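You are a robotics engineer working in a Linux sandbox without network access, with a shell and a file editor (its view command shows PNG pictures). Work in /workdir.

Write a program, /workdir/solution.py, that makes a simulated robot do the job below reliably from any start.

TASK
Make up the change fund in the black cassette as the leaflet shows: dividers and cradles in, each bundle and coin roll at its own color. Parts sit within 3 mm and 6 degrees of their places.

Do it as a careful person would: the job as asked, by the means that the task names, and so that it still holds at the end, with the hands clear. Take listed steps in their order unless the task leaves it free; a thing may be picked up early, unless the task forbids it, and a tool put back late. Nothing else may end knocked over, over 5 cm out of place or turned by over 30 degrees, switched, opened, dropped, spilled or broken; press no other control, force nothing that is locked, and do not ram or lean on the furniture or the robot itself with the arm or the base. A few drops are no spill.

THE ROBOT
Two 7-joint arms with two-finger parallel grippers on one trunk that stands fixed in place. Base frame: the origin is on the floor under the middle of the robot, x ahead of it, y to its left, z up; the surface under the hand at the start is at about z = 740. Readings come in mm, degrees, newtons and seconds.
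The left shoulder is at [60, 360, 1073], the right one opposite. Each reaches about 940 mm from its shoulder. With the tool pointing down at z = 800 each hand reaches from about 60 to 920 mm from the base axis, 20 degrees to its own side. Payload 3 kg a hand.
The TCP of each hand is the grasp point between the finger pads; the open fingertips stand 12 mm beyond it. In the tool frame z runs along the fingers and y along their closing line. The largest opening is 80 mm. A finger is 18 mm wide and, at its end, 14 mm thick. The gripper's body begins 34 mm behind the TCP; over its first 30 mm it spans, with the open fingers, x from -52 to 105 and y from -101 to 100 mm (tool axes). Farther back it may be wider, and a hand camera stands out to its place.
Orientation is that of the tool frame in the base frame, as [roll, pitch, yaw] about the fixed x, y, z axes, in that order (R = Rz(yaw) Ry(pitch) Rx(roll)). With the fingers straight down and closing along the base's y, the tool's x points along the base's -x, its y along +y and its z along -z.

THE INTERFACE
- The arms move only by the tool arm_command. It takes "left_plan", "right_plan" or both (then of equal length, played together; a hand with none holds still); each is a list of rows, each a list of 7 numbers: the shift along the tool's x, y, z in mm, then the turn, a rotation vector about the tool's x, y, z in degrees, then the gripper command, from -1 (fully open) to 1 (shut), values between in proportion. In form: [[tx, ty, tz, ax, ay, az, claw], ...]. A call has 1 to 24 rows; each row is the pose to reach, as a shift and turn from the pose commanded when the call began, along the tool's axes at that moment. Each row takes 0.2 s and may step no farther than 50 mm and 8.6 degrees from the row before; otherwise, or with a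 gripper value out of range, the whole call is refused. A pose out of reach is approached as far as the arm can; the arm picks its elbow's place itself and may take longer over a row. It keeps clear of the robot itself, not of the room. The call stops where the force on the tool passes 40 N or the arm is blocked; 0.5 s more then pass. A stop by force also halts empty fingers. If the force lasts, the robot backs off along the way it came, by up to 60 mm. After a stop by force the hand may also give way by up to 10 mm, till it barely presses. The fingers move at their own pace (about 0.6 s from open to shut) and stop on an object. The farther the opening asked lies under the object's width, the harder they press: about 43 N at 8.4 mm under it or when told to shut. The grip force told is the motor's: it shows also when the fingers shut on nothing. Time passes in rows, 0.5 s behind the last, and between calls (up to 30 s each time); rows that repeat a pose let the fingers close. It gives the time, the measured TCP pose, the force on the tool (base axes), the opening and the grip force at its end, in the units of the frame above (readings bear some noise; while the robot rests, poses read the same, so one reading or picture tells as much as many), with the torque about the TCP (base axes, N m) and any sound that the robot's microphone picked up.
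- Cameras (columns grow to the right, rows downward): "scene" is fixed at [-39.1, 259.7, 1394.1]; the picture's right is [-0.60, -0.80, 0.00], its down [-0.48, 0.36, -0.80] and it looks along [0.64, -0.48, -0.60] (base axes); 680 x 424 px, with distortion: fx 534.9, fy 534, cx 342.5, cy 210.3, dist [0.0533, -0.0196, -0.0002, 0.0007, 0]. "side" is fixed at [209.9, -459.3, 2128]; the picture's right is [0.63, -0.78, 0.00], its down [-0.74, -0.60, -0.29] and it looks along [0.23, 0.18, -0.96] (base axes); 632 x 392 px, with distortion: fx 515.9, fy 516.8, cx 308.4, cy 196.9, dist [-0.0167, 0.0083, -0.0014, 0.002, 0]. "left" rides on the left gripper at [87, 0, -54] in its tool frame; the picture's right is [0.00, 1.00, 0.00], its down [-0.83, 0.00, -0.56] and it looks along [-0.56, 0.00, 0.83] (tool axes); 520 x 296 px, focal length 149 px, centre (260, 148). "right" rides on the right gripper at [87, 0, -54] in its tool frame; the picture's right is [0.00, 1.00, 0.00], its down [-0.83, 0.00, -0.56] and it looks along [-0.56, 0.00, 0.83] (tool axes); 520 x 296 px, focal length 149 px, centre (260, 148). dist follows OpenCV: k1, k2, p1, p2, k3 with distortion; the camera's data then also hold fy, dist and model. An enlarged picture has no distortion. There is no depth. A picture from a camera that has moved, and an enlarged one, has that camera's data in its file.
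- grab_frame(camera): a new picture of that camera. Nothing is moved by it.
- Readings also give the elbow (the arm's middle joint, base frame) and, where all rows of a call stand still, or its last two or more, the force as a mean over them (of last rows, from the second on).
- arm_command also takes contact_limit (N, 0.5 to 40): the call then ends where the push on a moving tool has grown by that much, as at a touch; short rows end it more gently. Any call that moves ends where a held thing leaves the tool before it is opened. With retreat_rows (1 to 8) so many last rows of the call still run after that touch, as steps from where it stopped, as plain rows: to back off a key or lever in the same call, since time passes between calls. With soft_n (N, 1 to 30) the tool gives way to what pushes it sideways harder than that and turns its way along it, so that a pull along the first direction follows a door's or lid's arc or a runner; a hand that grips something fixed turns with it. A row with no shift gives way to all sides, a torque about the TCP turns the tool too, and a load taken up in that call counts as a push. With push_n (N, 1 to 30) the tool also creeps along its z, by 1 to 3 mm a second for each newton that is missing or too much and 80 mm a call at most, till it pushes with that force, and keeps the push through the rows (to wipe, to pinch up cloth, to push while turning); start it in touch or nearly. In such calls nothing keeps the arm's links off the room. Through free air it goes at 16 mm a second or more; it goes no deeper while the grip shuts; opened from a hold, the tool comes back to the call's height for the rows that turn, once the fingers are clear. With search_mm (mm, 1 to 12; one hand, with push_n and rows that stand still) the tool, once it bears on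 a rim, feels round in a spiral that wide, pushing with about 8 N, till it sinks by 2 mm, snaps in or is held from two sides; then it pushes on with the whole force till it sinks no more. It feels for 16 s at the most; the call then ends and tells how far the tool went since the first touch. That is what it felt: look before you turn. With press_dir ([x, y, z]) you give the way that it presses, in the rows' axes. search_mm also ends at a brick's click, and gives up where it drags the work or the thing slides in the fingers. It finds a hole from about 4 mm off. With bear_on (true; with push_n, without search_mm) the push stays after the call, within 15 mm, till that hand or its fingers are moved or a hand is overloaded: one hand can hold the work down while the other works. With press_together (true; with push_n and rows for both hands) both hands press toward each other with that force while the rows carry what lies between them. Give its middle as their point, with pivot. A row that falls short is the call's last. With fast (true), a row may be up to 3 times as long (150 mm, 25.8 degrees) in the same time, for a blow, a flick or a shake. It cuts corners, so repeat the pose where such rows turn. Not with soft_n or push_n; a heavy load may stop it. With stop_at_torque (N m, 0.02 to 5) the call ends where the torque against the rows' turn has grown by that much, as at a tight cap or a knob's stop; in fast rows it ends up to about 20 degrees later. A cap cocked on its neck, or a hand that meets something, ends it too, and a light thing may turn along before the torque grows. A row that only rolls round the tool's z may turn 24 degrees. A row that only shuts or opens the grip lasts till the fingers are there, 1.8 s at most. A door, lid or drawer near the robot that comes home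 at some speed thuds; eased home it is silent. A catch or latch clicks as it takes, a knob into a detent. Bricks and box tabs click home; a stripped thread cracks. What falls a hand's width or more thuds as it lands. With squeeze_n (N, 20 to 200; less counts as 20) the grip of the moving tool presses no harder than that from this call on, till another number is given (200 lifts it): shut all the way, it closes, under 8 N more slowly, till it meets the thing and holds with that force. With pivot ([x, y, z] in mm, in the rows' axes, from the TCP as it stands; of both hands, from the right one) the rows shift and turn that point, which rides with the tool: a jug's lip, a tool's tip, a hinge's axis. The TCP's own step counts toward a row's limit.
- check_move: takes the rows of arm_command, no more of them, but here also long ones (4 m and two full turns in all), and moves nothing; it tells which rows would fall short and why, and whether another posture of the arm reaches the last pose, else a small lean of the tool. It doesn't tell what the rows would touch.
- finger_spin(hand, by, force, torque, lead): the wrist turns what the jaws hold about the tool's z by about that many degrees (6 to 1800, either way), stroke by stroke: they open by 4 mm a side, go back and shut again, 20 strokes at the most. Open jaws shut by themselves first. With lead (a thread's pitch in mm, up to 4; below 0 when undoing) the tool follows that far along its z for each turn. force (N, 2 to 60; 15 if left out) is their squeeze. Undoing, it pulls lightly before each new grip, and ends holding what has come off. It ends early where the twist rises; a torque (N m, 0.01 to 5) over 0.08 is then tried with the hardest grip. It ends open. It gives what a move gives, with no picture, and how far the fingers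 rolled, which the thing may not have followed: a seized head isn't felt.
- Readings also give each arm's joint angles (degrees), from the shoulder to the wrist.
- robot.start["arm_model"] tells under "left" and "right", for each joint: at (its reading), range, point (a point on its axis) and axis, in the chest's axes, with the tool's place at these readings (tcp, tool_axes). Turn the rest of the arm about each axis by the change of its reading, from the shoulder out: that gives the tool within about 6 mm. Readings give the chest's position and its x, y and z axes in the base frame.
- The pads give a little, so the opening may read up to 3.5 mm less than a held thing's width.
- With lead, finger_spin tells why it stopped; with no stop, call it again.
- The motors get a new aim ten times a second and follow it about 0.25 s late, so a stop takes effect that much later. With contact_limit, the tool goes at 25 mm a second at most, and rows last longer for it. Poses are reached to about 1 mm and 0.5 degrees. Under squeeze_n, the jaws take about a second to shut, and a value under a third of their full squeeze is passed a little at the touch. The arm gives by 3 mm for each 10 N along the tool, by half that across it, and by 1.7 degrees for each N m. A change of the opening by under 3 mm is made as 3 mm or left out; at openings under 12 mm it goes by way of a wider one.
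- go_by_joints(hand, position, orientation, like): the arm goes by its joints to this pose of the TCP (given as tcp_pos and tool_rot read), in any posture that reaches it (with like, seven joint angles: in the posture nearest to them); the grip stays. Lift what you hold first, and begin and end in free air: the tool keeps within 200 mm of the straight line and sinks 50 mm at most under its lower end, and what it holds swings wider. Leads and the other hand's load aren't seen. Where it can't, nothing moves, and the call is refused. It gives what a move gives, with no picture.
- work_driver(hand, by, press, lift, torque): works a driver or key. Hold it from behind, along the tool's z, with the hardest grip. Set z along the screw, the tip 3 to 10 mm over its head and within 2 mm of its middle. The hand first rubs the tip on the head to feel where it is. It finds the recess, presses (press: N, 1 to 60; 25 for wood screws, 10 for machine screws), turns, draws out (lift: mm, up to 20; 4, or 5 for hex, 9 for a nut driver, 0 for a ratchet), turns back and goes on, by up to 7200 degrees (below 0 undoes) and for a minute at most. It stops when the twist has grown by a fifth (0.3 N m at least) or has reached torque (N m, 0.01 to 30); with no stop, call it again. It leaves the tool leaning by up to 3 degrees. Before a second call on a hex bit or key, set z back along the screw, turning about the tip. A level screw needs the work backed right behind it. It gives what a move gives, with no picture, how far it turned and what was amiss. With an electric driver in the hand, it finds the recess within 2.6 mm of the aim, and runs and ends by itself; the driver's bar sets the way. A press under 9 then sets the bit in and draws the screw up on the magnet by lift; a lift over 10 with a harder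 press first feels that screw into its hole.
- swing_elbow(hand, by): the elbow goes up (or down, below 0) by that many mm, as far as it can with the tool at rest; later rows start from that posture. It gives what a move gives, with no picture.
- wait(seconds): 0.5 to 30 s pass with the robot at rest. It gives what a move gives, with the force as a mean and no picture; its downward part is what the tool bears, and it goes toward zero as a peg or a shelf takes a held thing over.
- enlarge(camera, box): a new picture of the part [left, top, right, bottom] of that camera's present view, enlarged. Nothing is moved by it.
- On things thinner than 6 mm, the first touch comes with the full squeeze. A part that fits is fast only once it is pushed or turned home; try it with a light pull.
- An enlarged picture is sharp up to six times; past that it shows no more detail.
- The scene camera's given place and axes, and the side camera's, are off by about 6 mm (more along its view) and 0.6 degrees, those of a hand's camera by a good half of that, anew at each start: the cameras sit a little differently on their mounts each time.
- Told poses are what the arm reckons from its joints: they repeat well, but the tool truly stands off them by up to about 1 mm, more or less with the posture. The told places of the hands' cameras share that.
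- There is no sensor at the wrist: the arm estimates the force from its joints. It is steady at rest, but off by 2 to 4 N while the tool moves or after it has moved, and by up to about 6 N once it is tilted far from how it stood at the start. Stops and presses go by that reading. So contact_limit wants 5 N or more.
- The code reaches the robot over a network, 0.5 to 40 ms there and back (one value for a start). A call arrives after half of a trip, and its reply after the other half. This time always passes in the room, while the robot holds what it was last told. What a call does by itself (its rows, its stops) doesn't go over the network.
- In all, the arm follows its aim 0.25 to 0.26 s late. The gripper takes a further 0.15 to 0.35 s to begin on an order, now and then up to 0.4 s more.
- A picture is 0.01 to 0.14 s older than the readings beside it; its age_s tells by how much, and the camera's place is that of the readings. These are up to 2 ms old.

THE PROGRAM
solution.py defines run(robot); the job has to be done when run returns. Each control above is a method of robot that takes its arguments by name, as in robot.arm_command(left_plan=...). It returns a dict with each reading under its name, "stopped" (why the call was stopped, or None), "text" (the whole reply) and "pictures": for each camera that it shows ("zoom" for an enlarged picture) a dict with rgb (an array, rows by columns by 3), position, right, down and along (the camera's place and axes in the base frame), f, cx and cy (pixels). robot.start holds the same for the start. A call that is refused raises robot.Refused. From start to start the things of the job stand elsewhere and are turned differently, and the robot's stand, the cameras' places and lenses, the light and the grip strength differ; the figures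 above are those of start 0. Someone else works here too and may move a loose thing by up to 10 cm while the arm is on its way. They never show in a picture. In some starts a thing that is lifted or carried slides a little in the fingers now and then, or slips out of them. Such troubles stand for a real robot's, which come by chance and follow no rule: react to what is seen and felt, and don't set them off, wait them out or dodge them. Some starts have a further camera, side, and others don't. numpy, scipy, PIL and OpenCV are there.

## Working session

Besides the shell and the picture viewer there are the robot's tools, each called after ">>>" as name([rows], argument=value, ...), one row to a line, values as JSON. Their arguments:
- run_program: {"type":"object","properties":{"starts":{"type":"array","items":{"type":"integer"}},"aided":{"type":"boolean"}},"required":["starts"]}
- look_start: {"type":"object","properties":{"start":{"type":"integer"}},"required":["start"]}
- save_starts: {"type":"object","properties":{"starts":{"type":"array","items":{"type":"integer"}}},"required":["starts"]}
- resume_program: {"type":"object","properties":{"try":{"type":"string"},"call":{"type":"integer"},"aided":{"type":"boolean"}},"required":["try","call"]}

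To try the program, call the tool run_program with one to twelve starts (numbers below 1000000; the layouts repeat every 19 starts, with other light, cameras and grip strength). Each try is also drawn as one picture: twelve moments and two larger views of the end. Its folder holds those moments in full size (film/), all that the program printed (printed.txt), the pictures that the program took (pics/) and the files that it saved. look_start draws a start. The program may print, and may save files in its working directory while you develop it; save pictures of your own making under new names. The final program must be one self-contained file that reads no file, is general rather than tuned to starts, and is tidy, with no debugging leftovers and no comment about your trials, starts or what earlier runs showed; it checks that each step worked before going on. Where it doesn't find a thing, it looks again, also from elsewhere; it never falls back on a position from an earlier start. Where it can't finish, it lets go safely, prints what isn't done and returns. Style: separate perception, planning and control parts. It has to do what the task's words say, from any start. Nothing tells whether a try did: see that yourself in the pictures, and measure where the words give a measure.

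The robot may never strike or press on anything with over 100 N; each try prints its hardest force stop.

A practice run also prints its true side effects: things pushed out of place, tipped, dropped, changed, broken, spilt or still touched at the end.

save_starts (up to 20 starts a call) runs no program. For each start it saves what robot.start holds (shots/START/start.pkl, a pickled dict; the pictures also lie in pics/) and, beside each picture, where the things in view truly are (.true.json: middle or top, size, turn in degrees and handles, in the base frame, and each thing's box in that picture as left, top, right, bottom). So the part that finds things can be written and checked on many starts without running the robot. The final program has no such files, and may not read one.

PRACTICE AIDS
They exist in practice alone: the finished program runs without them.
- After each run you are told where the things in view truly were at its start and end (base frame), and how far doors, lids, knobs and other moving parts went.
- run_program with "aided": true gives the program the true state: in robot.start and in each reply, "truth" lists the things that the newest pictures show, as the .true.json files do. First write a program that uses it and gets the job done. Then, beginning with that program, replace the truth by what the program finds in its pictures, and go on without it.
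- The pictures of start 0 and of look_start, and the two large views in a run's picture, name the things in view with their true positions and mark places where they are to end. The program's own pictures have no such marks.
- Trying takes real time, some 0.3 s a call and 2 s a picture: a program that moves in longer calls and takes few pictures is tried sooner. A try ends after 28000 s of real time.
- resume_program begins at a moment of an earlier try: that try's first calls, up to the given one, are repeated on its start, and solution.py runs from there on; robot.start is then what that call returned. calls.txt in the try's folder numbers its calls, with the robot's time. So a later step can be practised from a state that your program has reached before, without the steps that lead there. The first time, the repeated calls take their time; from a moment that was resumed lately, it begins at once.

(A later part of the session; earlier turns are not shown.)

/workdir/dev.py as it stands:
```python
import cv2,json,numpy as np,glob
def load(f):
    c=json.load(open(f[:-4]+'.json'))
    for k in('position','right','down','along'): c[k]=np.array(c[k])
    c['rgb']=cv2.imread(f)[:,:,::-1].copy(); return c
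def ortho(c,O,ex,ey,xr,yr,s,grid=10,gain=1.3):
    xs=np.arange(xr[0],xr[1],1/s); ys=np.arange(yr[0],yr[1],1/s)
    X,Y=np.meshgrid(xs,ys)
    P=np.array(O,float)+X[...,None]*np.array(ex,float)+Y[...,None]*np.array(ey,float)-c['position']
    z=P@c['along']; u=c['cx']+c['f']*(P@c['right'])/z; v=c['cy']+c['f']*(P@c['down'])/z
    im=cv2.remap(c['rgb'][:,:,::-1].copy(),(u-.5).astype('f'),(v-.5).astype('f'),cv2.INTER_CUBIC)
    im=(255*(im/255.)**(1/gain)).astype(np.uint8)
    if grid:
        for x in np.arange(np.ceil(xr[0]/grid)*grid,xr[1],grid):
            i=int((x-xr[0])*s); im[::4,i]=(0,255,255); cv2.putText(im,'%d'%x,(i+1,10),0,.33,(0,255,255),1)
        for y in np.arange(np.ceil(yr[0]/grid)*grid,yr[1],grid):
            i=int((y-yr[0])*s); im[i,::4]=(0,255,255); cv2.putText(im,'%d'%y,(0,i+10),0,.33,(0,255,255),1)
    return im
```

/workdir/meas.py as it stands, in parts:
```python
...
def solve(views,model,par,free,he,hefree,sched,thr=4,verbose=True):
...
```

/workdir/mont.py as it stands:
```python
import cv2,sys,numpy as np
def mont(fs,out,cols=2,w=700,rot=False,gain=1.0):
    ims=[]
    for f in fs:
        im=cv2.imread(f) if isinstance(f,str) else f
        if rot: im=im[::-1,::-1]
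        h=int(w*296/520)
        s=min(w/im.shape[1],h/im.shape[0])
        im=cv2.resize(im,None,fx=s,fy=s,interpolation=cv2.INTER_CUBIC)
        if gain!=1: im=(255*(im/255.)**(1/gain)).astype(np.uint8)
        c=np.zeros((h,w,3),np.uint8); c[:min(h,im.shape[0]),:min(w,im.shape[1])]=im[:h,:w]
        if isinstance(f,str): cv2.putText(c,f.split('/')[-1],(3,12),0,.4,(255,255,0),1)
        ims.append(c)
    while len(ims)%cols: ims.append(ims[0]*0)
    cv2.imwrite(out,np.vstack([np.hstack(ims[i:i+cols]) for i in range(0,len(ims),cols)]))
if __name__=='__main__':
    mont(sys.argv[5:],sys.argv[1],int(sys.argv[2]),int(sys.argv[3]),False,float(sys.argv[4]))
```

View /workdir/v/a.png

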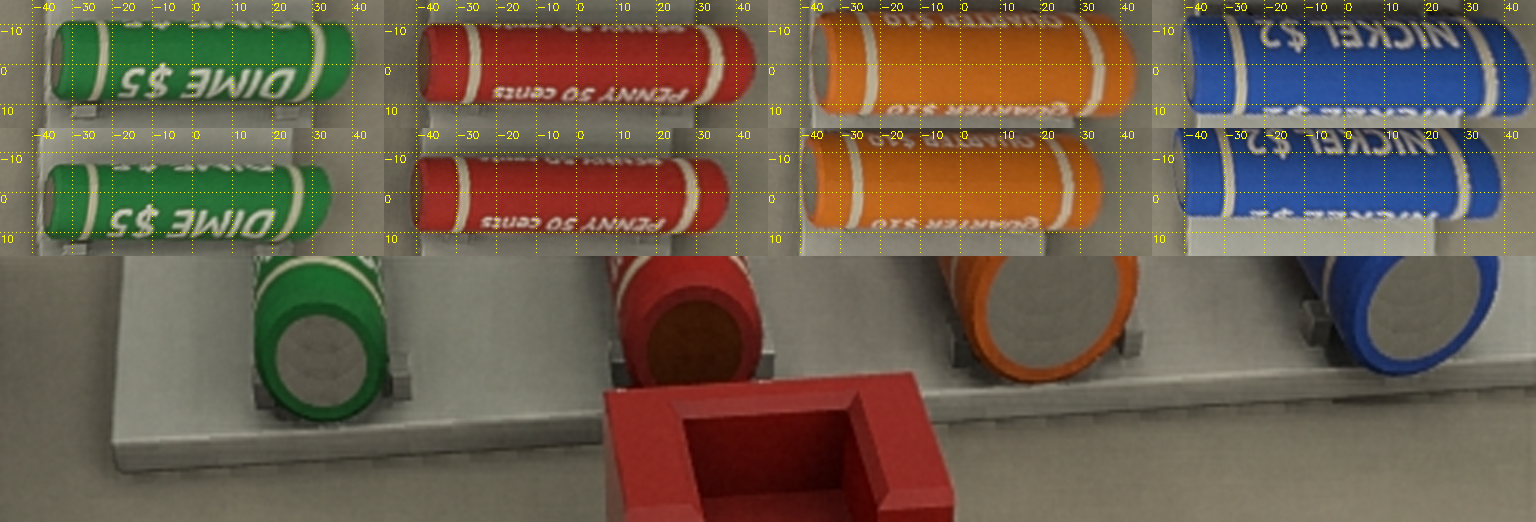

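```bash
mkdir -p /workdir/src; cd /workdir/src; cat > 0_head.py <<'E'
"""Makes up the change fund: dividers, cradles, coin rolls and bill bundles go into the cassette.

The file has five parts: geometry, models of the things, perception, planning and control,
followed by the job that ties them together. Lengths are in mm, angles in degrees, and
poses are 4 x 4 matrices in the robot's base frame unless their name says otherwise.
"""
import itertools
from dataclasses import dataclass, field
from functools import cached_property

import cv2
import numpy as np
from scipy.spatial.transform import Rotation

E
cat > 1_geometry.py <<'E'

# ======================================================================================
# Geometry
# ======================================================================================

X, Y, Z = np.eye(3)


def pose(position=(0, 0, 0), turn=(0, 0, 0)):
    """The pose with this position and this rotation vector."""
    result = np.eye(4)
    result[:3, :3] = Rotation.from_rotvec(np.asarray(turn, float), degrees=True).as_matrix()
    result[:3, 3] = position
    return result


def pose_from_axes(position, axes):
    result = pose(position)
    result[:3, :3] = Rotation.from_matrix(axes).as_matrix()
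    return result


def inverse(frame):
    result = np.eye(4)
    result[:3, :3] = frame[:3, :3].T
    result[:3, 3] = -frame[:3, :3].T @ frame[:3, 3]
    return result


def transform(frame, points):
    return np.asarray(points, float) @ frame[:3, :3].T + frame[:3, 3]


def rotation_vector(matrix):
    return Rotation.from_matrix(matrix).as_rotvec(degrees=True)


def offset(start, end):
    """Shift and turn from start to end, along the axes of start."""
    step = inverse(start) @ end
    return np.concatenate([step[:3, 3], rotation_vector(step[:3, :3])])


def between(start, end, share):
    step = offset(start, end) * share
    return start @ pose(step[:3], step[3:])


def shifted(frame, shift):
    """The pose moved along the base axes."""
    return pose(shift) @ frame


def raised(frame, height):
    return shifted(frame, (0, 0, height))


def at_height(frame, z):
    return raised(frame, z - frame[2, 3])


def heading(direction):
    return np.degrees(np.arctan2(direction[1], direction[0]))


def wrapped(angle):
    return (angle + 180) % 360 - 180


def unit(vectors):
    return vectors / np.maximum(np.linalg.norm(vectors, axis=-1, keepdims=True), 1e-9)


def grid(*axes):
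    return np.array(list(itertools.product(*axes)), float)


def box(x, y, z):
    """A box as its lowest and its highest corner, from its extent along each axis."""
    return np.array([sorted(x), sorted(y), sorted(z)], float).T


def box_corners(corners):
    return grid(*corners.T)


def blocked(points, eye, boxes, margin):
    """Which points one of the boxes, grown by the margin, hides from the eye."""
    rays = (eye - points)[:, None]
    rays = np.where(np.abs(rays) < 1e-9, 1e-9, rays)
    low = (boxes[:, 0] - margin - points[:, None]) / rays
    high = (boxes[:, 1] + margin - points[:, None]) / rays
    enters, leaves = np.minimum(low, high).max(2), np.maximum(low, high).min(2)
    return ((enters < leaves) & (leaves > 0) & (enters < 1)).any(1)


def box_distance(points, boxes):
    """Distance of each point to the nearest box; below zero inside one."""
    excess = np.maximum(boxes[:, 0] - points[:, None], points[:, None] - boxes[:, 1])
    outside = np.linalg.norm(np.maximum(excess, 0), axis=2)
    return (outside + np.minimum(excess.max(2), 0)).min(1)

E
cat > 2_models.py <<'E'

# ======================================================================================
# Models of the things and of the hand
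# ======================================================================================

TABLE_Z = 740.0
HUES = {"red": 0, "orange": 22, "yellow": 49, "green": 141, "blue": 225, "purple": 261}
COLORS = tuple(HUES)

CASSETTE_FLOOR = 12.0
CASSETTE_TRAY = 22.0
CASSETTE_WALL = 42.0
SLOT_YS = (75.0, 104.0, 46.0)
BAY_YS = (118.5, 89.5, 60.5, 31.5)
POCKETS = ((48.5, -95.0), (48.5, -27.0), (-48.5, -95.0), (-48.5, -27.0))
CRADLE_FLOOR = 14.6
ROLL_SIZES = {"red": (77.0, 19.55), "blue": (79.0, 21.7), "green": (69.0, 18.4), "orange": (71.0, 24.76)}

FINGERTIP = 12.0
FINGER_PROFILE = ((12.0, 14.0), (-6.0, 15.5), (-23.0, 25.5), (-34.0, 25.5))  # tool z, thickness
HAND_BODY = np.array([box((-24, 24), (-101, 101), (-110, -34)),
                      box((-52, -24), (-20, 20), (-80, -38)),
                      box((24, 105), (-18, 18), (-95, -44))])


@dataclass
class Edges:
    """Points along edges, each with its direction and the normals of the two faces that meet there."""
    points: np.ndarray
    directions: np.ndarray
    normals: np.ndarray
    outline_only: np.ndarray

    @classmethod
    def along(cls, lines, spacing):
        rows = []
        for start, end, first, second, outline_only in lines:
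            start, end = np.array(start, float), np.array(end, float)
            count = max(1, round(np.linalg.norm(end - start) / spacing))
            for share in (np.arange(count) + 0.5) / count:
                rows.append((start + share * (end - start), unit(end - start), (first, second), outline_only))
        return cls(*(np.array(column) for column in zip(*rows)))

    def facing(self, eyes):
        """Which points show as an edge from each eye, if nothing stands before them."""
        depth = (self.normals * self.points[:, None]).sum(2)
        first = eyes @ self.normals[:, 0].T > depth[:, 0]
        second = eyes @ self.normals[:, 1].T > depth[:, 1]
        return np.where(self.outline_only, first ^ second, first | second)


class Shape:
    """What a thing looks like and the room it takes, in its own frame: x along it, z up."""

    def __init__(self, kind, size, boxes, bold_lines, fine_lines, spots, color=None):
        self.kind, self.color = kind, color
        self.size = np.array(size, float)
        self.boxes = np.array(boxes)
        self.bold = Edges.along(bold_lines, max(size) / 8)
        self.edges = Edges.along(bold_lines + fine_lines, max(2.5, max(size) / 70))
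        self.spots, self.spot_normals = (np.array([spot[i] for spot in spots], float) for i in (0, 1))
        self.spot_labels = [spot[2] for spot in spots]

    def __str__(self):
        return f"{self.color} {self.kind}" if self.color else self.kind

    @cached_property
    def corners(self):
        return np.vstack([box_corners(corners) for corners in self.boxes])

    @cached_property
    def surface(self):
        return np.vstack([box_surface(corners, 6.0) for corners in self.boxes])


def line(start, end, first, second=None, outline_only=False):
    return start, end, first, first if second is None else second, outline_only


def rectangle_lines(x, y, z):
    corners = [(x[0], y[0], z), (x[1], y[0], z), (x[1], y[1], z), (x[0], y[1], z)]
    return [line(corners[i - 1], corners[i], Z) for i in range(4)]


def box_lines(corners):
    lines = []
    for axis in range(3):
        first, second = (axis + 1) % 3, (axis + 2) % 3
        for i, j in itertools.product((0, 1), repeat=2):
            ends = corners.copy()
            ends[:, first], ends[:, second] = corners[i, first], corners[j, second]
            lines.append(line(*ends, np.eye(3)[first] * (2 * i - 1), np.eye(3)[second] * (2 * j - 1)))
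    return lines


def box_surface(corners, spacing):
    counts = np.ceil((corners[1] - corners[0]) / spacing).astype(int) + 1
    points = grid(*(np.linspace(low, high, n) for low, high, n in zip(*corners, counts)))
    return points[(np.isclose(points, corners[0]) | np.isclose(points, corners[1])).any(1)]


def mirrored(lines, *axes):
    """The lines together with their mirror images across these axes."""
    for axis in axes:
        flip = 1 - 2 * axis
        lines = lines + [(a * flip, b * flip, m * flip, n * flip, only) for a, b, m, n, only in lines]
    return lines


def around(middle, half):
    return middle - half, middle + half


def cassette_shape():
    """The origin lies under its middle; the bill box is on the +y side, its color tabs at -x."""
    floor, tray, wall = CASSETTE_FLOOR, CASSETTE_TRAY, CASSETTE_WALL
    boxes = [box((-100, 100), (-135, 135), (0, floor)),
             box((-100, 100), (15, 23), (0, wall)), box((-100, 100), (127, 135), (0, wall)),
             box((-3, 3), (-135, 15), (0, tray))]
    boxes += [box((-100, 100), y, (0, tray)) for y in ((-135, -115.5), (-74.5, -47.5), (-6.5, 15))]
    for side in (-1, 1):
        boxes += [box((94 * side, 100 * side), (-135, 15), (0, tray)),
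                  box((88.5 * side, 100 * side), (15, 135), (0, wall))]
        boxes += [box((81 * side, 100 * side), around(y, 11.65), (0, wall - 1)) for y in BAY_YS]
    bold = mirrored([line((100, 15, wall), (100, 135, wall), Z, X),
                     line((100, -135, tray), (100, 15, tray), Z, X),
                     line((100, -135, 0), (100, 135, 0), -Z, X)], X)
    bold += [line((-100, 135, wall), (100, 135, wall), Z, Y), line((-100, 135, 0), (100, 135, 0), -Z, Y),
             line((-100, -135, tray), (100, -135, tray), Z, -Y), line((-100, -135, 0), (100, -135, 0), -Z, -Y)]
    fine = [line((-100, 15, wall), (100, 15, wall), Z, -Y)]
    spots = [((x, y, wall), Z, "dark") for x, y in grid((-60, 0, 60, 94), (19, 131))]
    spots += [((x, y, tray), Z, "dark") for x, y in grid((-70, 0, 70), (-126, -61, 4))]
    for x, y in POCKETS:
        bold += rectangle_lines(around(x, 35.05), around(y, 15.05), floor + 0.8)
        fine += rectangle_lines(around(x, 45.5), around(y, 20.5), tray - 1)
        spots += [((x + dx, y, floor), Z, "vivid") for dx in (-20, 0, 20)]
    for y in BAY_YS:
        bold += rectangle_lines((-98, -85), around(y, 8.55), wall + 0.75)
        fine += mirrored([line((81, y - 8, wall - 1), (81, y + 8, wall - 1), Z)], X)
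        spots += [((-91.5, y, wall), Z, "vivid")]
    return Shape("cassette", (200, 270, wall), boxes, bold, fine, spots)


def divider_shape():
    body, ridge = box((-80, 80), (-6, 6), (-22, 19)), box((-77, 77), (-3, 3), (-22, 22))
    tongues = box((-88, 88), (-2.5, 2.5), (-20, 17.6))
    bold = mirrored([line((-80, 6, 19), (80, 6, 19), unit(Y + Z), Y), line((-80, 6, -21), (80, 6, -21), -Z, Y)], Y)
    bold += mirrored([line((88, 2.5, -20), (88, 2.5, 17.6), X, Y), line((80, 6, -20), (80, 6, 19), X, Y),
                      line((80, 2.5, 17.6), (88, 2.5, 17.6), Z, Y), line((80, 0, 19), (80, 6, 19), Z, X),
                      line((88, 0, 17.6), (88, 2.5, 17.6), Z, X)], X, Y)
    fine = mirrored([line((0, 3, 22), (77, 3, 22), Z, unit(Y + Z)), line((77, 0, 22), (77, 3, 22), Z, unit(X + Z)),
                     line((77, 3, 22), (80, 6, 19), unit(X + Z), unit(Y + Z)),
                     line((88, 0, -20), (88, 2.5, -20), -Z, X), line((80, 2.5, -20), (88, 2.5, -20), -Z, Y)], X, Y)
    spots = []
    for x, side in grid(np.linspace(-72, 72, 9), (-1, 1)):
        spots += [((x, 0, 22 * side), Z * side, "grey"), ((x, 6 * side, 8), Y * side, "grey")]
    return Shape("divider", (176, 12, 44), [body, ridge, tongues], bold, fine, spots)


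def bundle_shape(color):
    body = box((-78, 78), (-5.4, 5.4), (-33, 33))
    band = mirrored([line((25, 0, 33), (25, 5.4, 33), Z), line((25, 5.4, 0), (25, 5.4, 33), Y)], X, Y, Z)
    spots = []
    for x, side in grid((-70, -50, -32, -19, -7, 7, 19, 32, 50, 70), (-1, 1)):
        label = color if abs(x) < 25 else "paper"
        spots += [((x, 0, 33 * side), Z * side, label)]
        spots += [((x, 5.4 * side, z), Y * side, label) for z in (-27, 27)]
    return Shape("bundle", (156, 10.8, 66), [body], box_lines(body) + band, [], spots, color)


def cradle_shape(color):
    length, diameter = ROLL_SIZES[color]
    end, side, floor = length / 2 + 1, diameter / 2 + 0.75, CRADLE_FLOOR - 13
    boxes = [box((-45, 45), (-20, 20), (-11, floor))]
    for i, j in grid((-1, 1), (-1, 1)):
        boxes += [box((16 * i, 45 * i), (side * j, 20 * j), (-11, 12.5)),
                  box((end * i, 45 * i), (-20, 20), (-11, 12.5))]
    bold = mirrored([line((17, 20, 13), (45, 20, 13), Z, Y), line((45, 0, 13), (45, 20, 13), Z, X),
                     line((0, 20, -10.5), (45, 20, -10.5), -Z, Y), line((45, 0, -10.5), (45, 20, -10.5), -Z, X),
                     line((45, 20, -10.5), (45, 20, 13), X, Y), line((0, 20, floor), (16, 20, floor), Z, Y),
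                     line((16, 20, floor), (16, 20, 12), -X, Y), line((16, side, 12), (16, 20, 12), Z, -X)], X, Y)
    fine = mirrored([line((16, side, 12), (end, side, 12), Z, -Y), line((end, 0, 12), (end, side, 12), Z, -X),
                     line((16, side, floor), (16, 20, floor), Z), line((16, side, floor), (16, side, 12), -X, -Y),
                     line((16, side, floor), (end, side, floor), Z), line((end, 0, floor), (end, side, floor), Z)], X, Y)
    spots = []
    for x, j in grid((-40, -22, 22, 40), (-1, 1)):
        spots += [((x, 16 * j, 13), Z, color), ((x / 2, 10 * j, floor), Z, color),
                  ((x, 20 * j, -4), Y * j, color), ((x, 20 * j, 8), Y * j, color), ((x, 14 * j, -13), -Z, color)]
    return Shape("cradle", (90, 40, 26), boxes, bold, fine, spots, color)


def roll_shape(color):
    length, diameter = ROLL_SIZES[color]
    half, radius, step = length / 2, diameter / 2, np.radians(15)

    def radial(angle):
        return np.array([0, np.cos(angle), np.sin(angle)])

    bold, fine, spots = [], [], []
    for k, angle in enumerate(np.arange(24) * step):
        normal, before, after = radial(angle), radial(angle - step / 2), radial(angle + step / 2)

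        def arc(x, r, *normals, outline_only=False):
            return mirrored([line(X * x + r * before, X * x + r * after, *normals, outline_only=outline_only)], X)

        bevel, flank = unit(normal + X), normal * radius
        bold += [line(flank - X * (half - 3), flank + X * (half - 3), before, after, True)]
        rims = arc(half - 1.2, radius, normal, bevel, outline_only=True)
        rims += arc(half, radius - 1.2, bevel, X, outline_only=True)
        rings = arc(0.777 * half, radius, normal)
        (fine if k % 2 else bold).extend(rims + rings)
        fine += arc(0.708 * half, radius, normal)
        if k % 3 == 0:
            spots += [(X * share * half + flank, normal, color) for share in (-0.88, -0.64, 0, 0.64, 0.88)]
    shape = Shape("roll", (length, diameter, diameter), [box((-half, half), around(0, radius), around(0, radius))],
                  bold, fine, spots, color)
    return shape


def leaflet_shape():
    """The origin is the middle of its lower edge; z runs up the sheet, which faces -x."""
    width, height = 450.0, 320.0
    sheet = box((0, 3), around(0, width / 2), (0, height))
    corners = [(0, -width / 2, 0), (0, width / 2, 0), (0, width / 2, height), (0, -width / 2, height)]
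    lines = [line(corners[i - 1], corners[i], -X) for i in range(4)]
    spots = [((0, y, z), -X, "white") for y, z in grid((-218, 218), (6, 80, 160, 240))]
    spots += [((0, y, 6), -X, "white") for y in (-140, -70, 0, 70, 140)]
    return Shape("leaflet", (3, width, height), [sheet], lines, [], spots)


def finger_boxes(opening):
    return np.array([box((-11, 11), (side * opening / 2, side * (opening / 2 + thickness)), (front, back))
                     for side in (-1, 1)
                     for (front, _), (back, thickness) in zip(FINGER_PROFILE, FINGER_PROFILE[1:])])


def finger_points(opening):
    depths, thicknesses = np.array(FINGER_PROFILE[::-1]).T
    points = []
    for side, x, z, share in grid((-1, 1), (-9, 0, 9), np.linspace(-34, FINGERTIP, 13), (0, 0.5, 1)):
        points.append((x, side * (opening / 2 + share * np.interp(z, depths, thicknesses)), z))
    return np.array(points)


HAND_BODY_POINTS = np.vstack([box_surface(corners, 9.0) for corners in HAND_BODY])


@dataclass(eq=False)
class Thing:
    """A thing on the table, with its pose as last seen and, for a part, the pose it is to end in."""
    shape: Shape
    frame: np.ndarray = None
    place: np.ndarray = field(default=None, repr=False)

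    def __str__(self):
        return str(self.shape)

E
cat > 3_perception.py <<'E'

# ======================================================================================
# Perception
# ======================================================================================

EDGE_BINS = 8


@dataclass
class Camera:
    """What has been learnt about a hand camera: how it truly sits, and how it renders the table."""
    table_color: np.ndarray = None
    mount_error: np.ndarray = field(default_factory=pose)


class View:
    """A picture of a hand camera, with the state of that hand."""

    def __init__(self, picture, camera, tool, opening):
        self.rgb = np.asarray(picture["rgb"], np.float32)
        self.camera, self.tool, self.opening = camera, tool, opening
        self.told = pose_from_axes(picture["position"],
                                   np.column_stack([picture["right"], picture["down"], picture["along"]]))
        self.focal = picture["f"]
        self.centre = np.array([picture["cx"], picture["cy"]]) - 0.5
        self.extent = np.array(self.rgb.shape[1::-1])

    @property
    def frame(self):
        return self.told @ self.camera.mount_error

    @property
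    def eye(self):
        return self.frame[:3, 3]

    def pixels(self, in_camera):
        return self.centre + self.focal * in_camera[..., :2] / np.maximum(in_camera[..., 2:], 1.0)

    def project(self, points):
        return self.pixels(transform(inverse(self.frame), points))

    def on_plane(self, pixels, z):
        rays = np.column_stack([(pixels - self.centre) / self.focal, np.ones(len(pixels))]) @ self.frame[:3, :3].T
        return self.eye + rays * ((z - self.eye[2]) / np.minimum(rays[:, 2:], -1e-3))

    def lookup(self, pixels):
        """Row and column of each pixel, and whether it lies in the part that the hand leaves open."""
        whole = np.rint(pixels).astype(np.int32)
        columns = np.clip(whole[..., 0], 0, self.extent[0] - 1)
        rows = np.clip(whole[..., 1], 0, self.extent[1] - 1)
        return rows, columns, self.open_area[rows, columns]

    @cached_property
    def open_area(self):
        area = np.zeros(self.rgb.shape[:2], np.uint8)
        area[3:-3, 3:-3] = 1
        for corners in [*finger_boxes(self.opening), HAND_BODY[0]]:
            corners = corners + [[-1.5, -1.5, -1.5], [1.5, 1.5, 2.0]]
            outline = np.clip(self.project(transform(self.tool, box_corners(corners))), -2e4, 2e4)
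            cv2.fillConvexPoly(area, cv2.convexHull(outline.astype(np.int32)), 0)
        return area.astype(bool)

    @cached_property
    def labels(self):
        """Masks of the materials, judged against the color of the table."""
        relative = (cv2.GaussianBlur(self.rgb, (0, 0), 0.8) + 1) / self.camera.table_color
        hue, saturation, value = cv2.split(cv2.cvtColor(relative.astype(np.float32), cv2.COLOR_RGB2HSV))
        smooth = np.log(cv2.GaussianBlur(relative, (0, 0), 1.0))
        warm, cool = smooth[..., 0] - smooth[..., 1], smooth[..., 2] - smooth[..., 1]
        vivid = (saturation > 0.42) & (value > 0.25)
        nearest = np.abs(wrapped(hue[..., None] - np.array(list(HUES.values()), np.float32)))
        labels = {color: vivid & (nearest.argmin(2) == i) & (nearest[..., i] < 22) for i, color in enumerate(COLORS)}
        labels["vivid"] = vivid
        labels["dark"] = ~vivid & (value < 0.62)
        labels["grey"] = ~vivid & (cool > 0.06) & (cool < 0.25) & (warm < 0) & (warm > -0.15) & (value > 0.42)
        labels["paper"] = ~vivid & (warm < -0.02) & (cool < 0.06) & (value > 0.4)
        labels["white"] = ~vivid & (value > 1.1)
        return labels

    @cached_property
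    def edge_threshold(self):
        """The least step, in grey levels per pixel, that stands out from the grain."""
        smooth = cv2.GaussianBlur(self.rgb, (0, 0), 1.0)
        return max(0.9, 2.6 * float(np.median(np.linalg.norm(smooth[:, 2:] - smooth[:, :-2], axis=2))) / 2)

    @cached_property
    def edge_distances(self):
        """For each direction of an edge, the distance in pixels to the nearest such edge."""
        smooth = cv2.GaussianBlur(self.rgb, (0, 0), 0.9)
        dx, dy = (cv2.Sobel(smooth, cv2.CV_32F, *order) for order in ((1, 0), (0, 1)))
        strongest = (dx * dx + dy * dy).argmax(2)[..., None]
        dx, dy = (np.take_along_axis(slope, strongest, 2)[..., 0] for slope in (dx, dy))
        level = 80 * self.edge_threshold
        edges = cv2.Canny((10 * dx).astype(np.int16), (10 * dy).astype(np.int16), level, 1.8 * level, L2gradient=True)
        angle = np.arctan2(dx, -dy) / np.pi * EDGE_BINS
        maps = []
        for k in range(EDGE_BINS):
            alike = np.abs((angle - k + EDGE_BINS / 2) % EDGE_BINS - EDGE_BINS / 2) < 1.0
            maps.append(cv2.distanceTransform((~((edges > 0) & alike)).astype(np.uint8), cv2.DIST_L2, 3))
        return np.array(maps)


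def measure_table_color(view):
    """The commonest color where the picture shows the plane of the table before the robot."""
    points = grid(np.arange(380, 780, 8), np.arange(-560, 380, 8), [TABLE_Z])
    rows, columns, seen = view.lookup(view.project(points))
    colors = view.rgb[rows[seen], columns[seen]] + 1
    typical = np.median(colors, 0)
    return np.median(colors[np.abs(np.log(colors / typical)).max(1) < 0.25], 0)


def hidden_by(things, points, eye):
    hidden = np.zeros(len(points), bool)
    for thing in things:
        back = inverse(thing.frame)
        hidden |= blocked(transform(back, points), transform(back, eye), thing.shape.boxes, -0.3)
    return hidden


# ---- Rating many poses at once -------------------------------------------------------

def in_camera_frames(view, frames, points):
    """The points of a shape in the camera's axes for each pose, the poses there, and the eye in the shape's axes."""
    local = (inverse(view.frame) @ frames).astype(np.float32)
    placed = points.astype(np.float32) @ local[:, :3, :3].transpose(0, 2, 1) + local[:, None, :3, 3]
    return placed, local, -np.einsum("kji,kj->ki", local[:, :3, :3], local[:, :3, 3])


def color_agreement(view, shape, frames, things=()):
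    """For each pose, the share of the shape's surface that shows its own material."""
    placed, _, eyes = in_camera_frames(view, frames, shape.spots)
    rows, columns, seen = view.lookup(view.pixels(placed))
    facing = np.maximum((unit(eyes[:, None] - shape.spots) * shape.spot_normals).sum(2) - 0.15, 0)
    if things:
        seen &= np.array([~hidden_by(things, transform(frame, shape.spots), view.eye) for frame in frames])
    agrees = np.stack([view.labels[label][rows[:, i], columns[:, i]] for i, label in enumerate(shape.spot_labels)], 1)
    return (agrees * facing * seen).sum(1) / np.maximum((facing * seen).sum(1), 0.4 * facing.sum(1) + 1e-6)


def edge_agreement(view, shape, frames, reach):
    """For each pose, how near the shape's bold edges come to edges of the picture; reach is in mm."""
    edges = shape.bold
    placed, local, eyes = in_camera_frames(view, frames, edges.points)
    along = edges.directions.astype(np.float32) @ local[:, :3, :3].transpose(0, 2, 1)
    slope = along[..., :2] * placed[..., 2:] - placed[..., :2] * along[..., 2:]
    bins = np.rint(np.arctan2(slope[..., 1], slope[..., 0]) / np.pi * EDGE_BINS).astype(np.int32) % EDGE_BINS
    rows, columns, seen = view.lookup(view.pixels(placed))
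    facing = edges.facing(eyes)
    reach = np.maximum(reach * view.focal / np.maximum(placed[..., 2], 1.0), 2.0)
    near = np.maximum(1 - view.edge_distances[bins, rows, columns] / reach, 0)
    return (near * facing * seen).sum(1) / np.maximum((facing * seen).sum(1), 0.5 * facing.sum(1) + 1e-6)


def in_batches(rate, frames):
    return np.concatenate([rate(frames[i:i + 3000]) for i in range(0, len(frames), 3000)])


def extent_points(shape, frames):
    """Three points that tell apart the poses of a shape, whichever way round it lies."""
    spans = frames[:, :3, :3] * shape.size / 2
    return frames[:, :3, 3], spans


def most_promising(views, shape, frames, reach, count):
    """The poses that suit the pictures best, no two of them alike."""
    colors = np.mean([in_batches(lambda f: color_agreement(v, shape, f), frames) for v in views], 0)
    keep = np.flatnonzero(colors >= max(0.6 * colors.max(), 0.2))
    keep = keep[np.argsort(-colors[keep], kind="stable")[:60000]]
    if not len(keep):
        return []
    frames = frames[keep]
    scores = np.mean([in_batches(lambda f: edge_agreement(v, shape, f, reach), frames) for v in views], 0)
    scores *= 0.5 + colors[keep]
    chosen = []
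    while len(chosen) < count and scores.max() > 0:
        best = frames[scores.argmax()]
        chosen.append(best)
        scores[separation(shape, frames, best) < 1.2 * reach] = 0
    return chosen


def separation(shape, frames, other):
    """How far the shape's ends and sides lie apart in two poses, whichever way round it is turned."""
    frames = np.asarray(frames)
    axes = [0] if shape.kind == "roll" else [0, 1, 2]
    spans, others = (f[..., :3, axes] * shape.size[axes] / 2 for f in (frames, other))
    turned = np.minimum(np.linalg.norm(spans - others, axis=-2), np.linalg.norm(spans + others, axis=-2))
    return np.linalg.norm(frames[..., :3, 3] - other[:3, 3], axis=-1) + turned.max(-1)


# ---- Fitting one pose to the edges ---------------------------------------------------

@dataclass
class Prior:
    """How far a pose may stray from its guess: spreads in mm and degrees along the given axes."""
    spread: tuple
    axes: np.ndarray = field(default_factory=lambda: np.eye(3))


ON_SUPPORT = Prior((15, 15, 1.5, 0.7, 0.7, 10))
ANYHOW = Prior((15, 15, 15, 15, 15, 15))


@dataclass
class Fit:
    frame: np.ndarray
    support: float
    color: float

    @property
    def quality(self):
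        return self.support * min(1.0, self.color + 0.2)


@dataclass
class Matches:
    """Visible edge points of a shape and the picture's edges that were found near them."""
    view: View
    points: np.ndarray
    normals: np.ndarray
    targets: np.ndarray
    tried: int


def match_edges(view, shape, frame, reach, things):
    """Looks across each visible edge, as far as reach (mm), for the step in color that it makes."""
    edges, local = shape.edges, inverse(view.frame) @ frame
    eye = inverse(local)[:3, 3]
    placed = transform(local, edges.points)
    pixels = view.pixels(placed)
    chosen = np.flatnonzero(edges.facing(eye) & view.lookup(pixels)[2] & (placed[:, 2] > 15))
    if shape.kind != "roll":
        chosen = chosen[~blocked(edges.points[chosen], eye, shape.boxes, -0.6)]
    chosen = chosen[~hidden_by(things, transform(frame, edges.points[chosen]), view.eye)]
    points, pixels, placed = edges.points[chosen], pixels[chosen], placed[chosen]
    along = unit(view.pixels(placed + 0.1 * edges.directions[chosen] @ local[:3, :3].T) - pixels)
    normals = along[:, ::-1] * [-1, 1]
    if not len(points):
        return Matches(view, points, normals, pixels, 0)

    reach = np.clip(reach * view.focal / placed[:, 2:], 1.3, 20)
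    steps = np.arange(-np.ceil(reach.max()) - 3, np.ceil(reach.max()) + 3.5, 0.5)
    strips = pixels[:, None, None] + steps[:, None, None] * normals[:, None, None]
    strips = (strips + np.arange(-2, 3)[:, None] * along[:, None, None]).astype(np.float32).reshape(len(points), -1, 2)
    colors = cv2.remap(view.rgb, strips, None, cv2.INTER_CUBIC, borderMode=cv2.BORDER_REPLICATE)
    colors = colors.reshape(len(points), len(steps), 5, 3).mean(2)
    taps = np.arange(-4, 5, dtype=np.float32)
    taps = taps * np.exp(-taps ** 2 / 4)
    slope = np.linalg.norm(cv2.filter2D(colors, -1, 2 * taps[None] / (taps @ np.arange(-4, 5))), axis=2)
    left, middle, right = slope[:, :-2], slope[:, 1:-1], slope[:, 2:]
    peaks = (middle >= left) & (middle > right) & (middle > view.edge_threshold) & (np.abs(steps[1:-1]) <= reach)
    appeal = peaks * np.sqrt(middle) * np.exp(-(steps[1:-1] / reach) ** 2)
    found = np.flatnonzero(appeal.max(1) > 0)
    best = appeal.argmax(1)[found]
    left, middle, right = left[found, best], middle[found, best], right[found, best]
    across = steps[best + 1] + 0.25 * (left - right) / (left - 2 * middle + right)
    return Matches(view, points[found], normals[found], pixels[found] + across[:, None] * normals[found], len(points))


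def edge_residuals(matches, frame):
    """The misses in pixels, their slopes by the thing's and by the camera's pose, and the pixels to a mm."""
    view = matches.view
    arms = matches.points @ frame[:3, :3].T
    placed = transform(inverse(view.frame), arms + frame[:3, 3])
    misses = ((view.pixels(placed) - matches.targets) * matches.normals).sum(1)
    scale = view.focal / placed[:, 2]
    sideways = (matches.normals * placed[:, :2]).sum(1) / placed[:, 2]
    by_point = scale[:, None] * np.column_stack([matches.normals, -sideways])
    by_base = by_point @ view.frame[:3, :3].T
    by_thing = np.hstack([by_base, np.radians(np.cross(arms, by_base))])
    by_camera = -np.hstack([by_point, np.radians(np.cross(placed, by_point))])
    return misses, by_thing, by_camera, scale


def robust_weights(misses, scale, reach):
    return 1 / (1 + (misses / np.maximum(0.35 * reach * scale, 0.35)) ** 2)


def nudged(frame, step):
    """The pose shifted and turned about its own origin, along the base axes."""
    result = pose(turn=step[3:]) @ frame
    result[:3, 3] = frame[:3, 3] + step[:3]
    return result


def departure(frame, guess):
    return np.concatenate([frame[:3, 3] - guess[:3, 3], rotation_vector(frame[:3, :3] @ guess[:3, :3].T)])


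def fit_pose(views, shape, guess, prior, things=(), reaches=(4, 2.5, 1.5, 1.0, 0.6)):
    """Moves the guess till the shape's edges lie on those of the pictures."""
    axes = np.kron(np.eye(2), prior.axes)
    stiffness = axes @ np.diag(1 / np.square(prior.spread)) @ axes.T
    frame = guess
    for reach in reaches:
        found = [match_edges(view, shape, frame, reach, things) for view in views]
        for _ in range(3):
            normal, pull = stiffness.copy(), stiffness @ departure(frame, guess)
            for matches in found:
                misses, slopes, _, scale = edge_residuals(matches, frame)
                weights = robust_weights(misses, scale, reach) / max(1.0, reach) ** 2
                normal += slopes.T @ (slopes * weights[:, None])
                pull += slopes.T @ (misses * weights)
            frame = nudged(frame, -np.linalg.solve(normal, pull))
    hits = 0
    for matches in found:
        misses, _, _, scale = edge_residuals(matches, frame)
        hits += (np.abs(misses) < np.maximum(0.4 * scale, 0.7)).sum()
    support = hits / max(sum(matches.tried for matches in found), 40)
    color = np.mean([color_agreement(view, shape, frame[None], things)[0] for view in views])
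    return Fit(frame, support, color)


def best_fit(views, shape, frames, prior, things=(), reach=5.0, count=4):
    """The best of the fits that begin at the most promising of these poses, or None."""
    guesses = most_promising(views, shape, frames, reach, count) if len(frames) else []
    fits = [fit_pose(views, shape, guess, prior, things) for guess in guesses]
    return max(fits, key=lambda fit: fit.quality, default=None)


def calibrate(views, shape, frame, things=()):
    """Finds how the camera sits on its hand from several views of one thing; gives the thing's pose."""
    camera, guess = views[0].camera, frame
    spread = np.concatenate([(30, 30, 2, 0.2, 0.2, 10), (4, 4, 4, 0.4, 0.4, 0.4), np.full(3 * len(views), 0.2)])
    slips = np.zeros((len(views), 3))  # where the arm stands off its readings, view by view
    for reach in (5, 4, 3, 2, 1.5, 1.0, 0.7, 0.5):
        found = [match_edges(view, shape, shifted(frame, slip), reach, things) for view, slip in zip(views, slips)]
        for _ in range(3):
            state = np.concatenate([departure(frame, guess), offset(np.eye(4), camera.mount_error), slips.ravel()])
            normal, pull = np.diag(1 / spread ** 2), state / spread ** 2
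            for i, matches in enumerate(found):
                misses, by_thing, by_camera, scale = edge_residuals(matches, shifted(frame, slips[i]))
                slopes = np.hstack([by_thing, by_camera, np.kron(np.eye(len(views))[i], by_thing[:, :3])])
                weights = 3 * robust_weights(misses, scale, reach)
                normal += slopes.T @ (slopes * weights[:, None])
                pull += slopes.T @ (misses * weights)
            step = -np.linalg.solve(normal, pull)
            frame = nudged(frame, step[:6])
            camera.mount_error = camera.mount_error @ pose(step[6:9], step[9:12])
            slips += step[12:].reshape(-1, 3)
    return frame


# ---- Finding things ------------------------------------------------------------------

def spread_over(view, label, z, spacing, inside):
    """Places on a grid in the plane at z where the picture shows this material."""
    rows, columns = np.nonzero(view.labels[label] & view.open_area)
    points = view.on_plane(np.column_stack([columns, rows]), z)[:, :2]
    return np.unique(np.rint(points[inside(points)] / spacing), axis=0) * spacing


def on_table(points):
    return (points[:, 0] > 230) & (points[:, 0] < 1050) & (np.abs(points[:, 1]) < 950)


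def within(middle, radius):
    return lambda points: np.linalg.norm(points - middle[:2], axis=1) < radius


def laid_out(places, z, headings, rest=np.eye(4)):
    """Every pose with its origin at one of the places, turned to one of the headings."""
    turns = np.array([pose(turn=Z * angle) @ rest for angle in headings])
    frames = np.repeat(turns[None], len(places), 0)
    frames[:, :, :2, 3] = np.asarray(places).reshape(-1, 1, 2)
    frames[:, :, 2, 3] = z
    return frames.reshape(-1, 4, 4)


def find_cassette(view, shape):
    places = spread_over(view, "dark", TABLE_Z + CASSETTE_TRAY, 8, on_table)
    frames = laid_out(places, TABLE_Z, np.arange(0, 360, 5))
    return best_fit([view], shape, frames, Prior((15, 15, 6, 1, 1, 10)), reach=10)


def find_standing(views, shape, base_z, inside, things, count=4):
    """Looks for a part that stands the right way up with its bottom at base_z."""
    top = base_z + shape.size[2]
    level = top - CRADLE_FLOOR if shape.kind == "cradle" else top - 1
    places = spread_over(views[0], shape.color or "grey", level, 3, inside)
    frames = laid_out(places, top - shape.size[2] / 2, np.arange(0, 180, 400 / shape.size[0]))
    return best_fit(views, shape, frames, ON_SUPPORT, things, count=count)


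def read_colors(views, frame, places):
    """The color that the pictures show at each of these places of the cassette, or None."""
    colors = []
    for place in places:
        points = transform(frame, place + grid((-4, 0, 4), (-5, 0, 5), (0,)))
        votes = np.zeros(len(COLORS))
        for view in views:
            rows, columns, seen = view.lookup(view.project(points))
            votes += [(view.labels[color][rows, columns] & seen).sum() for color in COLORS]
        colors.append(COLORS[votes.argmax()] if votes.max() >= len(points) / 2 else None)
    return colors

E
cd ..; cat > build.sh <<'E'
#!/bin/bash
# build.sh [extra dev files...]
cd /workdir; cat src/[0-9]_*.py > core.py; cat core.py "$@" > solution.py
E
chmod +x build.sh; ./build.sh
cat > off.py <<'E'
from core import *
import dev, json, time, glob, os, pickle
from mont import mont
np.set_printoptions(precision=2,suppress=True,linewidth=200)
MOUNT=pose_from_axes([86.5,0,-53.5],np.array([[0,1,0],[-.829,0,-.5592],[-.5592,0,.829]]).T)
def view(f,cam,op=80):
    c=dev.load(f); v=View(c,cam,np.eye(4),op); v.tool=v.told@inverse(MOUNT)
    if cam.table_color is None: cam.table_color=measure_table_color(v)
    return v
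def overlay(v,items,s=2,things=()):
    im=(255*(np.clip(v.rgb[:,:,::-1],0,255)/255.)**.75); im[~v.open_area]*=.7
    im=cv2.resize(im.astype(np.uint8),None,fx=s,fy=s,interpolation=cv2.INTER_CUBIC)
    for sh,fr in items:
        eye=transform(inverse(fr),v.eye); ok=sh.edges.facing(eye)
        if sh.kind!='roll': ok&=~blocked(sh.edges.points,eye,sh.boxes,-.6)
        P=transform(fr,sh.edges.points[ok]); P=P[~hidden_by(things,P,v.eye)]
        for u,w in (v.project(P)+.5)*s:
            if 1<u<im.shape[1]-1 and 1<w<im.shape[0]-1: im[int(w-.5):int(w-.5)+2,int(u-.5):int(u-.5)+2]=(0,255,255) if sh.color not in('yellow','orange') else (255,255,0)
    return im
def fmt(fr): return str(np.r_[fr[:3,3],Rotation.from_matrix(fr[:3,:3]).as_euler('xyz',degrees=True)].round(2))
E
cat > t1.py <<'E'
from off import *
d='runs/004_start3/pics/'
cam=Camera(); v0=view(d+'004_right.png',cam); print(cam.table_color,v0.edge_threshold)
cs=cassette_shape(); t=time.time(); f=find_cassette(v0,cs); print(fmt(f.frame),f.support,f.color,time.time()-t)
V=[view(d+n+'_zoom.png',cam) for n in('005','013','021','028')]
t=time.time(); fr=calibrate(V,cs,f.frame); print(fmt(fr),offset(np.eye(4),cam.mount_error),time.time()-t)
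print(read_colors(V,fr,[(x,y,12) for x,y in POCKETS]+[(-91.5,y,42) for y in BAY_YS]))
v0=view(d+'004_right.png',cam); items=[(cs,fr)]; th=[Thing(cs,fr)]
for sh,z in [(cradle_shape(c),740) for c in ROLL_SIZES]+[(roll_shape(c),745) for c in ROLL_SIZES]+[(bundle_shape(c),745) for c in('red','blue','yellow','purple')]+[(divider_shape(),745)]:
    t=time.time(); f=find_standing([v0],sh,z,on_table,th)
    print(sh,len(sh.bold.points),len(sh.edges.points),f and (fmt(f.frame),round(f.support,2),round(f.color,2)),round(time.time()-t,2))
    if f: items.append((sh,f.frame))
cv2.imwrite('v/a.png',overlay(v0,items,3))
E
python3 t1.py
```

```text
[100.  97.  83.] 2.1160404920578
[ 624.12 -133.67  741.03    0.07    0.03   -0.2 ] 0.8683651804670913 1.0 0.7608025074005127
[ 624.98 -129.98  739.41   -0.05    0.04    0.13] [ 3.33 -0.15  1.44  0.11  0.1  -0.34] 0.415285587310791
['orange', 'green', 'blue', 'red', 'blue', 'red', 'yellow', 'purple']
red cradle 60 408 ('[ 593.01 -393.36  752.11    0.25   -0.32    7.5 ]', np.float64(0.93), np.float64(1.0)) 0.43
blue cradle 60 416 ('[649.17 348.04 753.1   -0.07   0.13  25.27]', np.float64(0.54), np.float64(0.66)) 0.29
green cradle 60 400 ('[ 675.57 -161.01  752.93    0.18   -0.04 -179.95]', np.float64(0.5), np.float64(0.7)) 0.17
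orange cradle 60 400 ('[ 675.98 -228.53  753.16    0.05    0.33  174.43]', np.float64(0.46), np.float64(0.7)) 0.27
red roll 240 864 ('[ 706.34 -375.07  754.02    0.01    0.16    6.85]', np.float64(0.95), np.float64(0.94)) 0.46
blue roll 240 888 ('[ 718.58 -478.45  755.08   -0.01    0.11    7.05]', np.float64(0.98), np.float64(0.95)) 0.31
green roll 240 792 ('[ 668.41 -162.43  754.08    0.     -0.08 -179.86]', np.float64(0.43), np.float64(1.0)) 0.13
orange roll 240 816 ('[ 712.44 -426.03  756.94   -0.      0.08    6.71]', np.float64(0.96), np.float64(1.0)) 0.2
red bundle 72 488 ('[ 872.88 -152.02  778.18   -0.11    0.16  164.32]', np.float64(0.44), np.float64(0.45)) 0.46
blue bundle 72 488 ('[614.69 243.78 777.1    0.07   0.39  26.75]', np.float64(0.72), np.float64(0.72)) 0.44
yellow bundle 72 488 ('[630.96 207.88 777.88  -0.24   0.53  27.09]', np.float64(0.91), np.float64(0.65)) 0.25
purple bundle 72 488 ('[ 874.18 -177.93  777.79    0.28   -0.14  164.38]', np.float64(0.52), np.float64(0.41)) 0.11
divider 56 556 ('[647.65 172.62 768.09  -0.56   0.38  26.72]', np.float64(0.89), np.float64(1.0)) 2.9
```

```bash
cd /workdir/src; cat > 5_control.py <<'E'

# ======================================================================================
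# Control
# ======================================================================================

MAX_ROWS = 24
MAX_OPENING = 80.0


class Dropped(Exception):
    """The part has left the fingers."""


class Arm:
    """One arm with its gripper and camera."""

    def __init__(self, robot, side):
        self.robot, self.side = robot, side
        self.camera = Camera()
        self.sign = 1 if side == "left" else -1
        chest = pose_from_axes(robot.start["chest position"], np.array(robot.start["chest axes"]).T)
        self.shoulder = transform(chest, robot.start["arm_model"][side]["point"][0])
        self.read(robot.start)
        self.aim = self.tool
        self.asked_opening = self.opening
        self.lens = robot.start["pictures"][side]
        self.mount = inverse(self.tool) @ self.view_of(self.lens).told
        self.resting = True

    def read(self, reply):
        turn = Rotation.from_euler("xyz", reply[f"{self.side}_tool_rot"], degrees=True)
        self.tool = pose(reply[f"{self.side}_tcp_pos"], turn.as_rotvec(degrees=True))
        self.opening = reply[f"{self.side}_opening"]
        self.force = np.array(reply[f"{self.side}_wrist_force"])

    def rows(self, poses):
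        claw = float(np.clip(1 - 2 * self.asked_opening / MAX_OPENING, -1, 1))
        return {f"{self.side}_plan": [[*map(float, offset(self.aim, target)), claw] for target in poses]}

    def follow(self, poses, **options):
        """Goes through the poses, one to a row; gives the reason if the arm was stopped."""
        for first in range(0, len(poses), MAX_ROWS):
            batch = poses[first:first + MAX_ROWS]
            reply = self.robot.arm_command(**self.rows(batch), **options)
            self.read(reply)
            self.resting = False
            miss = offset(batch[-1], self.tool)
            if reply["stopped"] or np.linalg.norm(miss[:3]) > 4 or np.linalg.norm(miss[3:]) > 2:
                self.aim = self.tool
                return reply["stopped"] or "fell short"
            self.aim = between(batch[-1], self.tool, 0.0 if options else 0.2)
        return None

    def move(self, target, step=45.0, **options):
        """Goes straight to the target, easing in and out, by at most step mm a row."""
        span = offset(self.aim, target)
        count = int(np.ceil(1.3 * max(np.linalg.norm(span[:3]) / step, np.linalg.norm(span[3:]) / 8.3, 0.1)))
        shares = np.arange(1, count + 1) / count
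        shares -= 0.3 * np.sin(2 * np.pi * shares) / (2 * np.pi)
        return self.follow([between(self.aim, target, share) for share in shares], **options)

    def set_opening(self, opening):
        self.asked_opening = opening
        self.follow([self.aim])
        for _ in range(4):
            before = self.opening
            self.rest()
            if abs(self.opening - before) < 0.3:
                break

    def rest(self):
        self.read(self.robot.wait(seconds=0.5))
        self.resting = True

    def view_of(self, picture):
        return View(picture, self.camera, self.tool, self.opening)

    def look(self, points=None):
        """A picture, enlarged to these points if any are given."""
        if not self.resting:
            self.rest()
        if points is None:
            return self.view_of(self.robot.grab_frame(camera=self.side)["pictures"][self.side])
        size = np.array(self.lens["rgb"].shape[1::-1], float)
        placed = transform(inverse(self.tool @ self.mount @ self.camera.mount_error), points)
        pixels = [self.lens["cx"], self.lens["cy"]] + self.lens["f"] * placed[:, :2] / np.maximum(placed[:, 2:], 1)
        low, high = np.clip(pixels.min(0) - 6, 0, size), np.clip(pixels.max(0) + 6, 0, size)
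        half = size / 2 * np.clip(((high - low) / size).max(), 0.2, 1)
        middle = np.clip((low + high) / 2, half, size - half)
        window = [float(edge) for edge in (*(middle - half), *(middle + half))]
        return self.view_of(self.robot.enlarge(camera=self.side, box=window)["pictures"]["zoom"])

E
cat > 4_planning.py <<'E'

# ======================================================================================
# Planning
# ======================================================================================

POINTING_DOWN = pose(turn=180 * Y)


def hand_pose(position, yaw=0.0, lean=0.0):
    """The fingers down, the camera on the robot's side at yaw 0; a lean points the fingers ahead."""
    return pose(position, Z * yaw) @ pose(turn=-lean * Y) @ POINTING_DOWN


def camera_station(arm, eye, yaw=0.0, lean=0.0):
    """The pose of the hand that brings its camera to this place."""
    hand = hand_pose((0, 0, 0), yaw, lean)
    return shifted(hand, np.asarray(eye) - transform(hand, arm.mount[:3, 3]))

E
cd ..; cat > x1.py <<'E'

def run(robot):
    np.set_printoptions(precision=2,suppress=True,linewidth=200)
    l,r=Arm(robot,'left'),Arm(robot,'right')
    print(offset(np.eye(4),l.mount),offset(np.eye(4),r.mount))
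    r.move(hand_pose((450,-450,1020)))
    l.move(camera_station(l,(480,0,1080),0,-10)); v=l.look(); l.camera.table_color=measure_table_color(v)
    cs=cassette_shape(); f=find_cassette(v,cs); print(f.frame[:3,3],f.support); C=f.frame
    V=[]
    for eye,yaw,lean in (((-130,40,230),0,0),((-60,150,210),-55,0),((0,0,230),0,-28),((-100,-70,200),35,5)):
        print(l.move(camera_station(l,transform(C,eye),yaw,lean))); V.append(l.look(transform(C,cs.corners)))
    C=calibrate(V,cs,C); print(departure(C,np.eye(4)),offset(np.eye(4),l.camera.mount_error))
    # consistent approach
    rng=np.random.default_rng(1)
    for trial in range(6):
        l.move(C@hand_pose(rng.normal(size=3)*30+[0,100,200],rng.normal()*15))
        T=C@hand_pose((0,75,100)); l.move(T); print('arrive',departure(l.tool,T))
        ex=pose((2,2,-3),(1.2,1.2,1.2)) if trial%2 else pose((-1,1,-3),(-.9,.9,-.9))
        base=l.aim
        for k in range(4):
            l.follow([base@ex,base@ex,between(base@ex,base,.6),base],squeeze_n=200); e=departure(l.tool,T); print('   ',e,end=''); l.rest(); print(departure(l.tool,T))
            base=nudged(base,-e)
    # finger profile against the left wall of the cassette, from inside the bill box
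    l.set_opening(20)
    for h in (3,8,13,18,23,28):
        T=C@hand_pose((0,85,42-h+12)); l.move(raised(T,40)); l.move(T,20)
        s=l.move(T@pose((0,22,0)),1.0,contact_limit=5); l.rest()
        p=transform(inverse(C),l.tool[:3,3]); print('depth',42+12-p[2],'thickness',127-p[1]-l.opening/2,l.force,s)
        l.move(T)
    l.move(raised(T,150))
    f=fit_pose([l.look()],cs,C,ON_SUPPORT); print(departure(f.frame,C))
E
./build.sh x1.py
```

```text
(no output)
```

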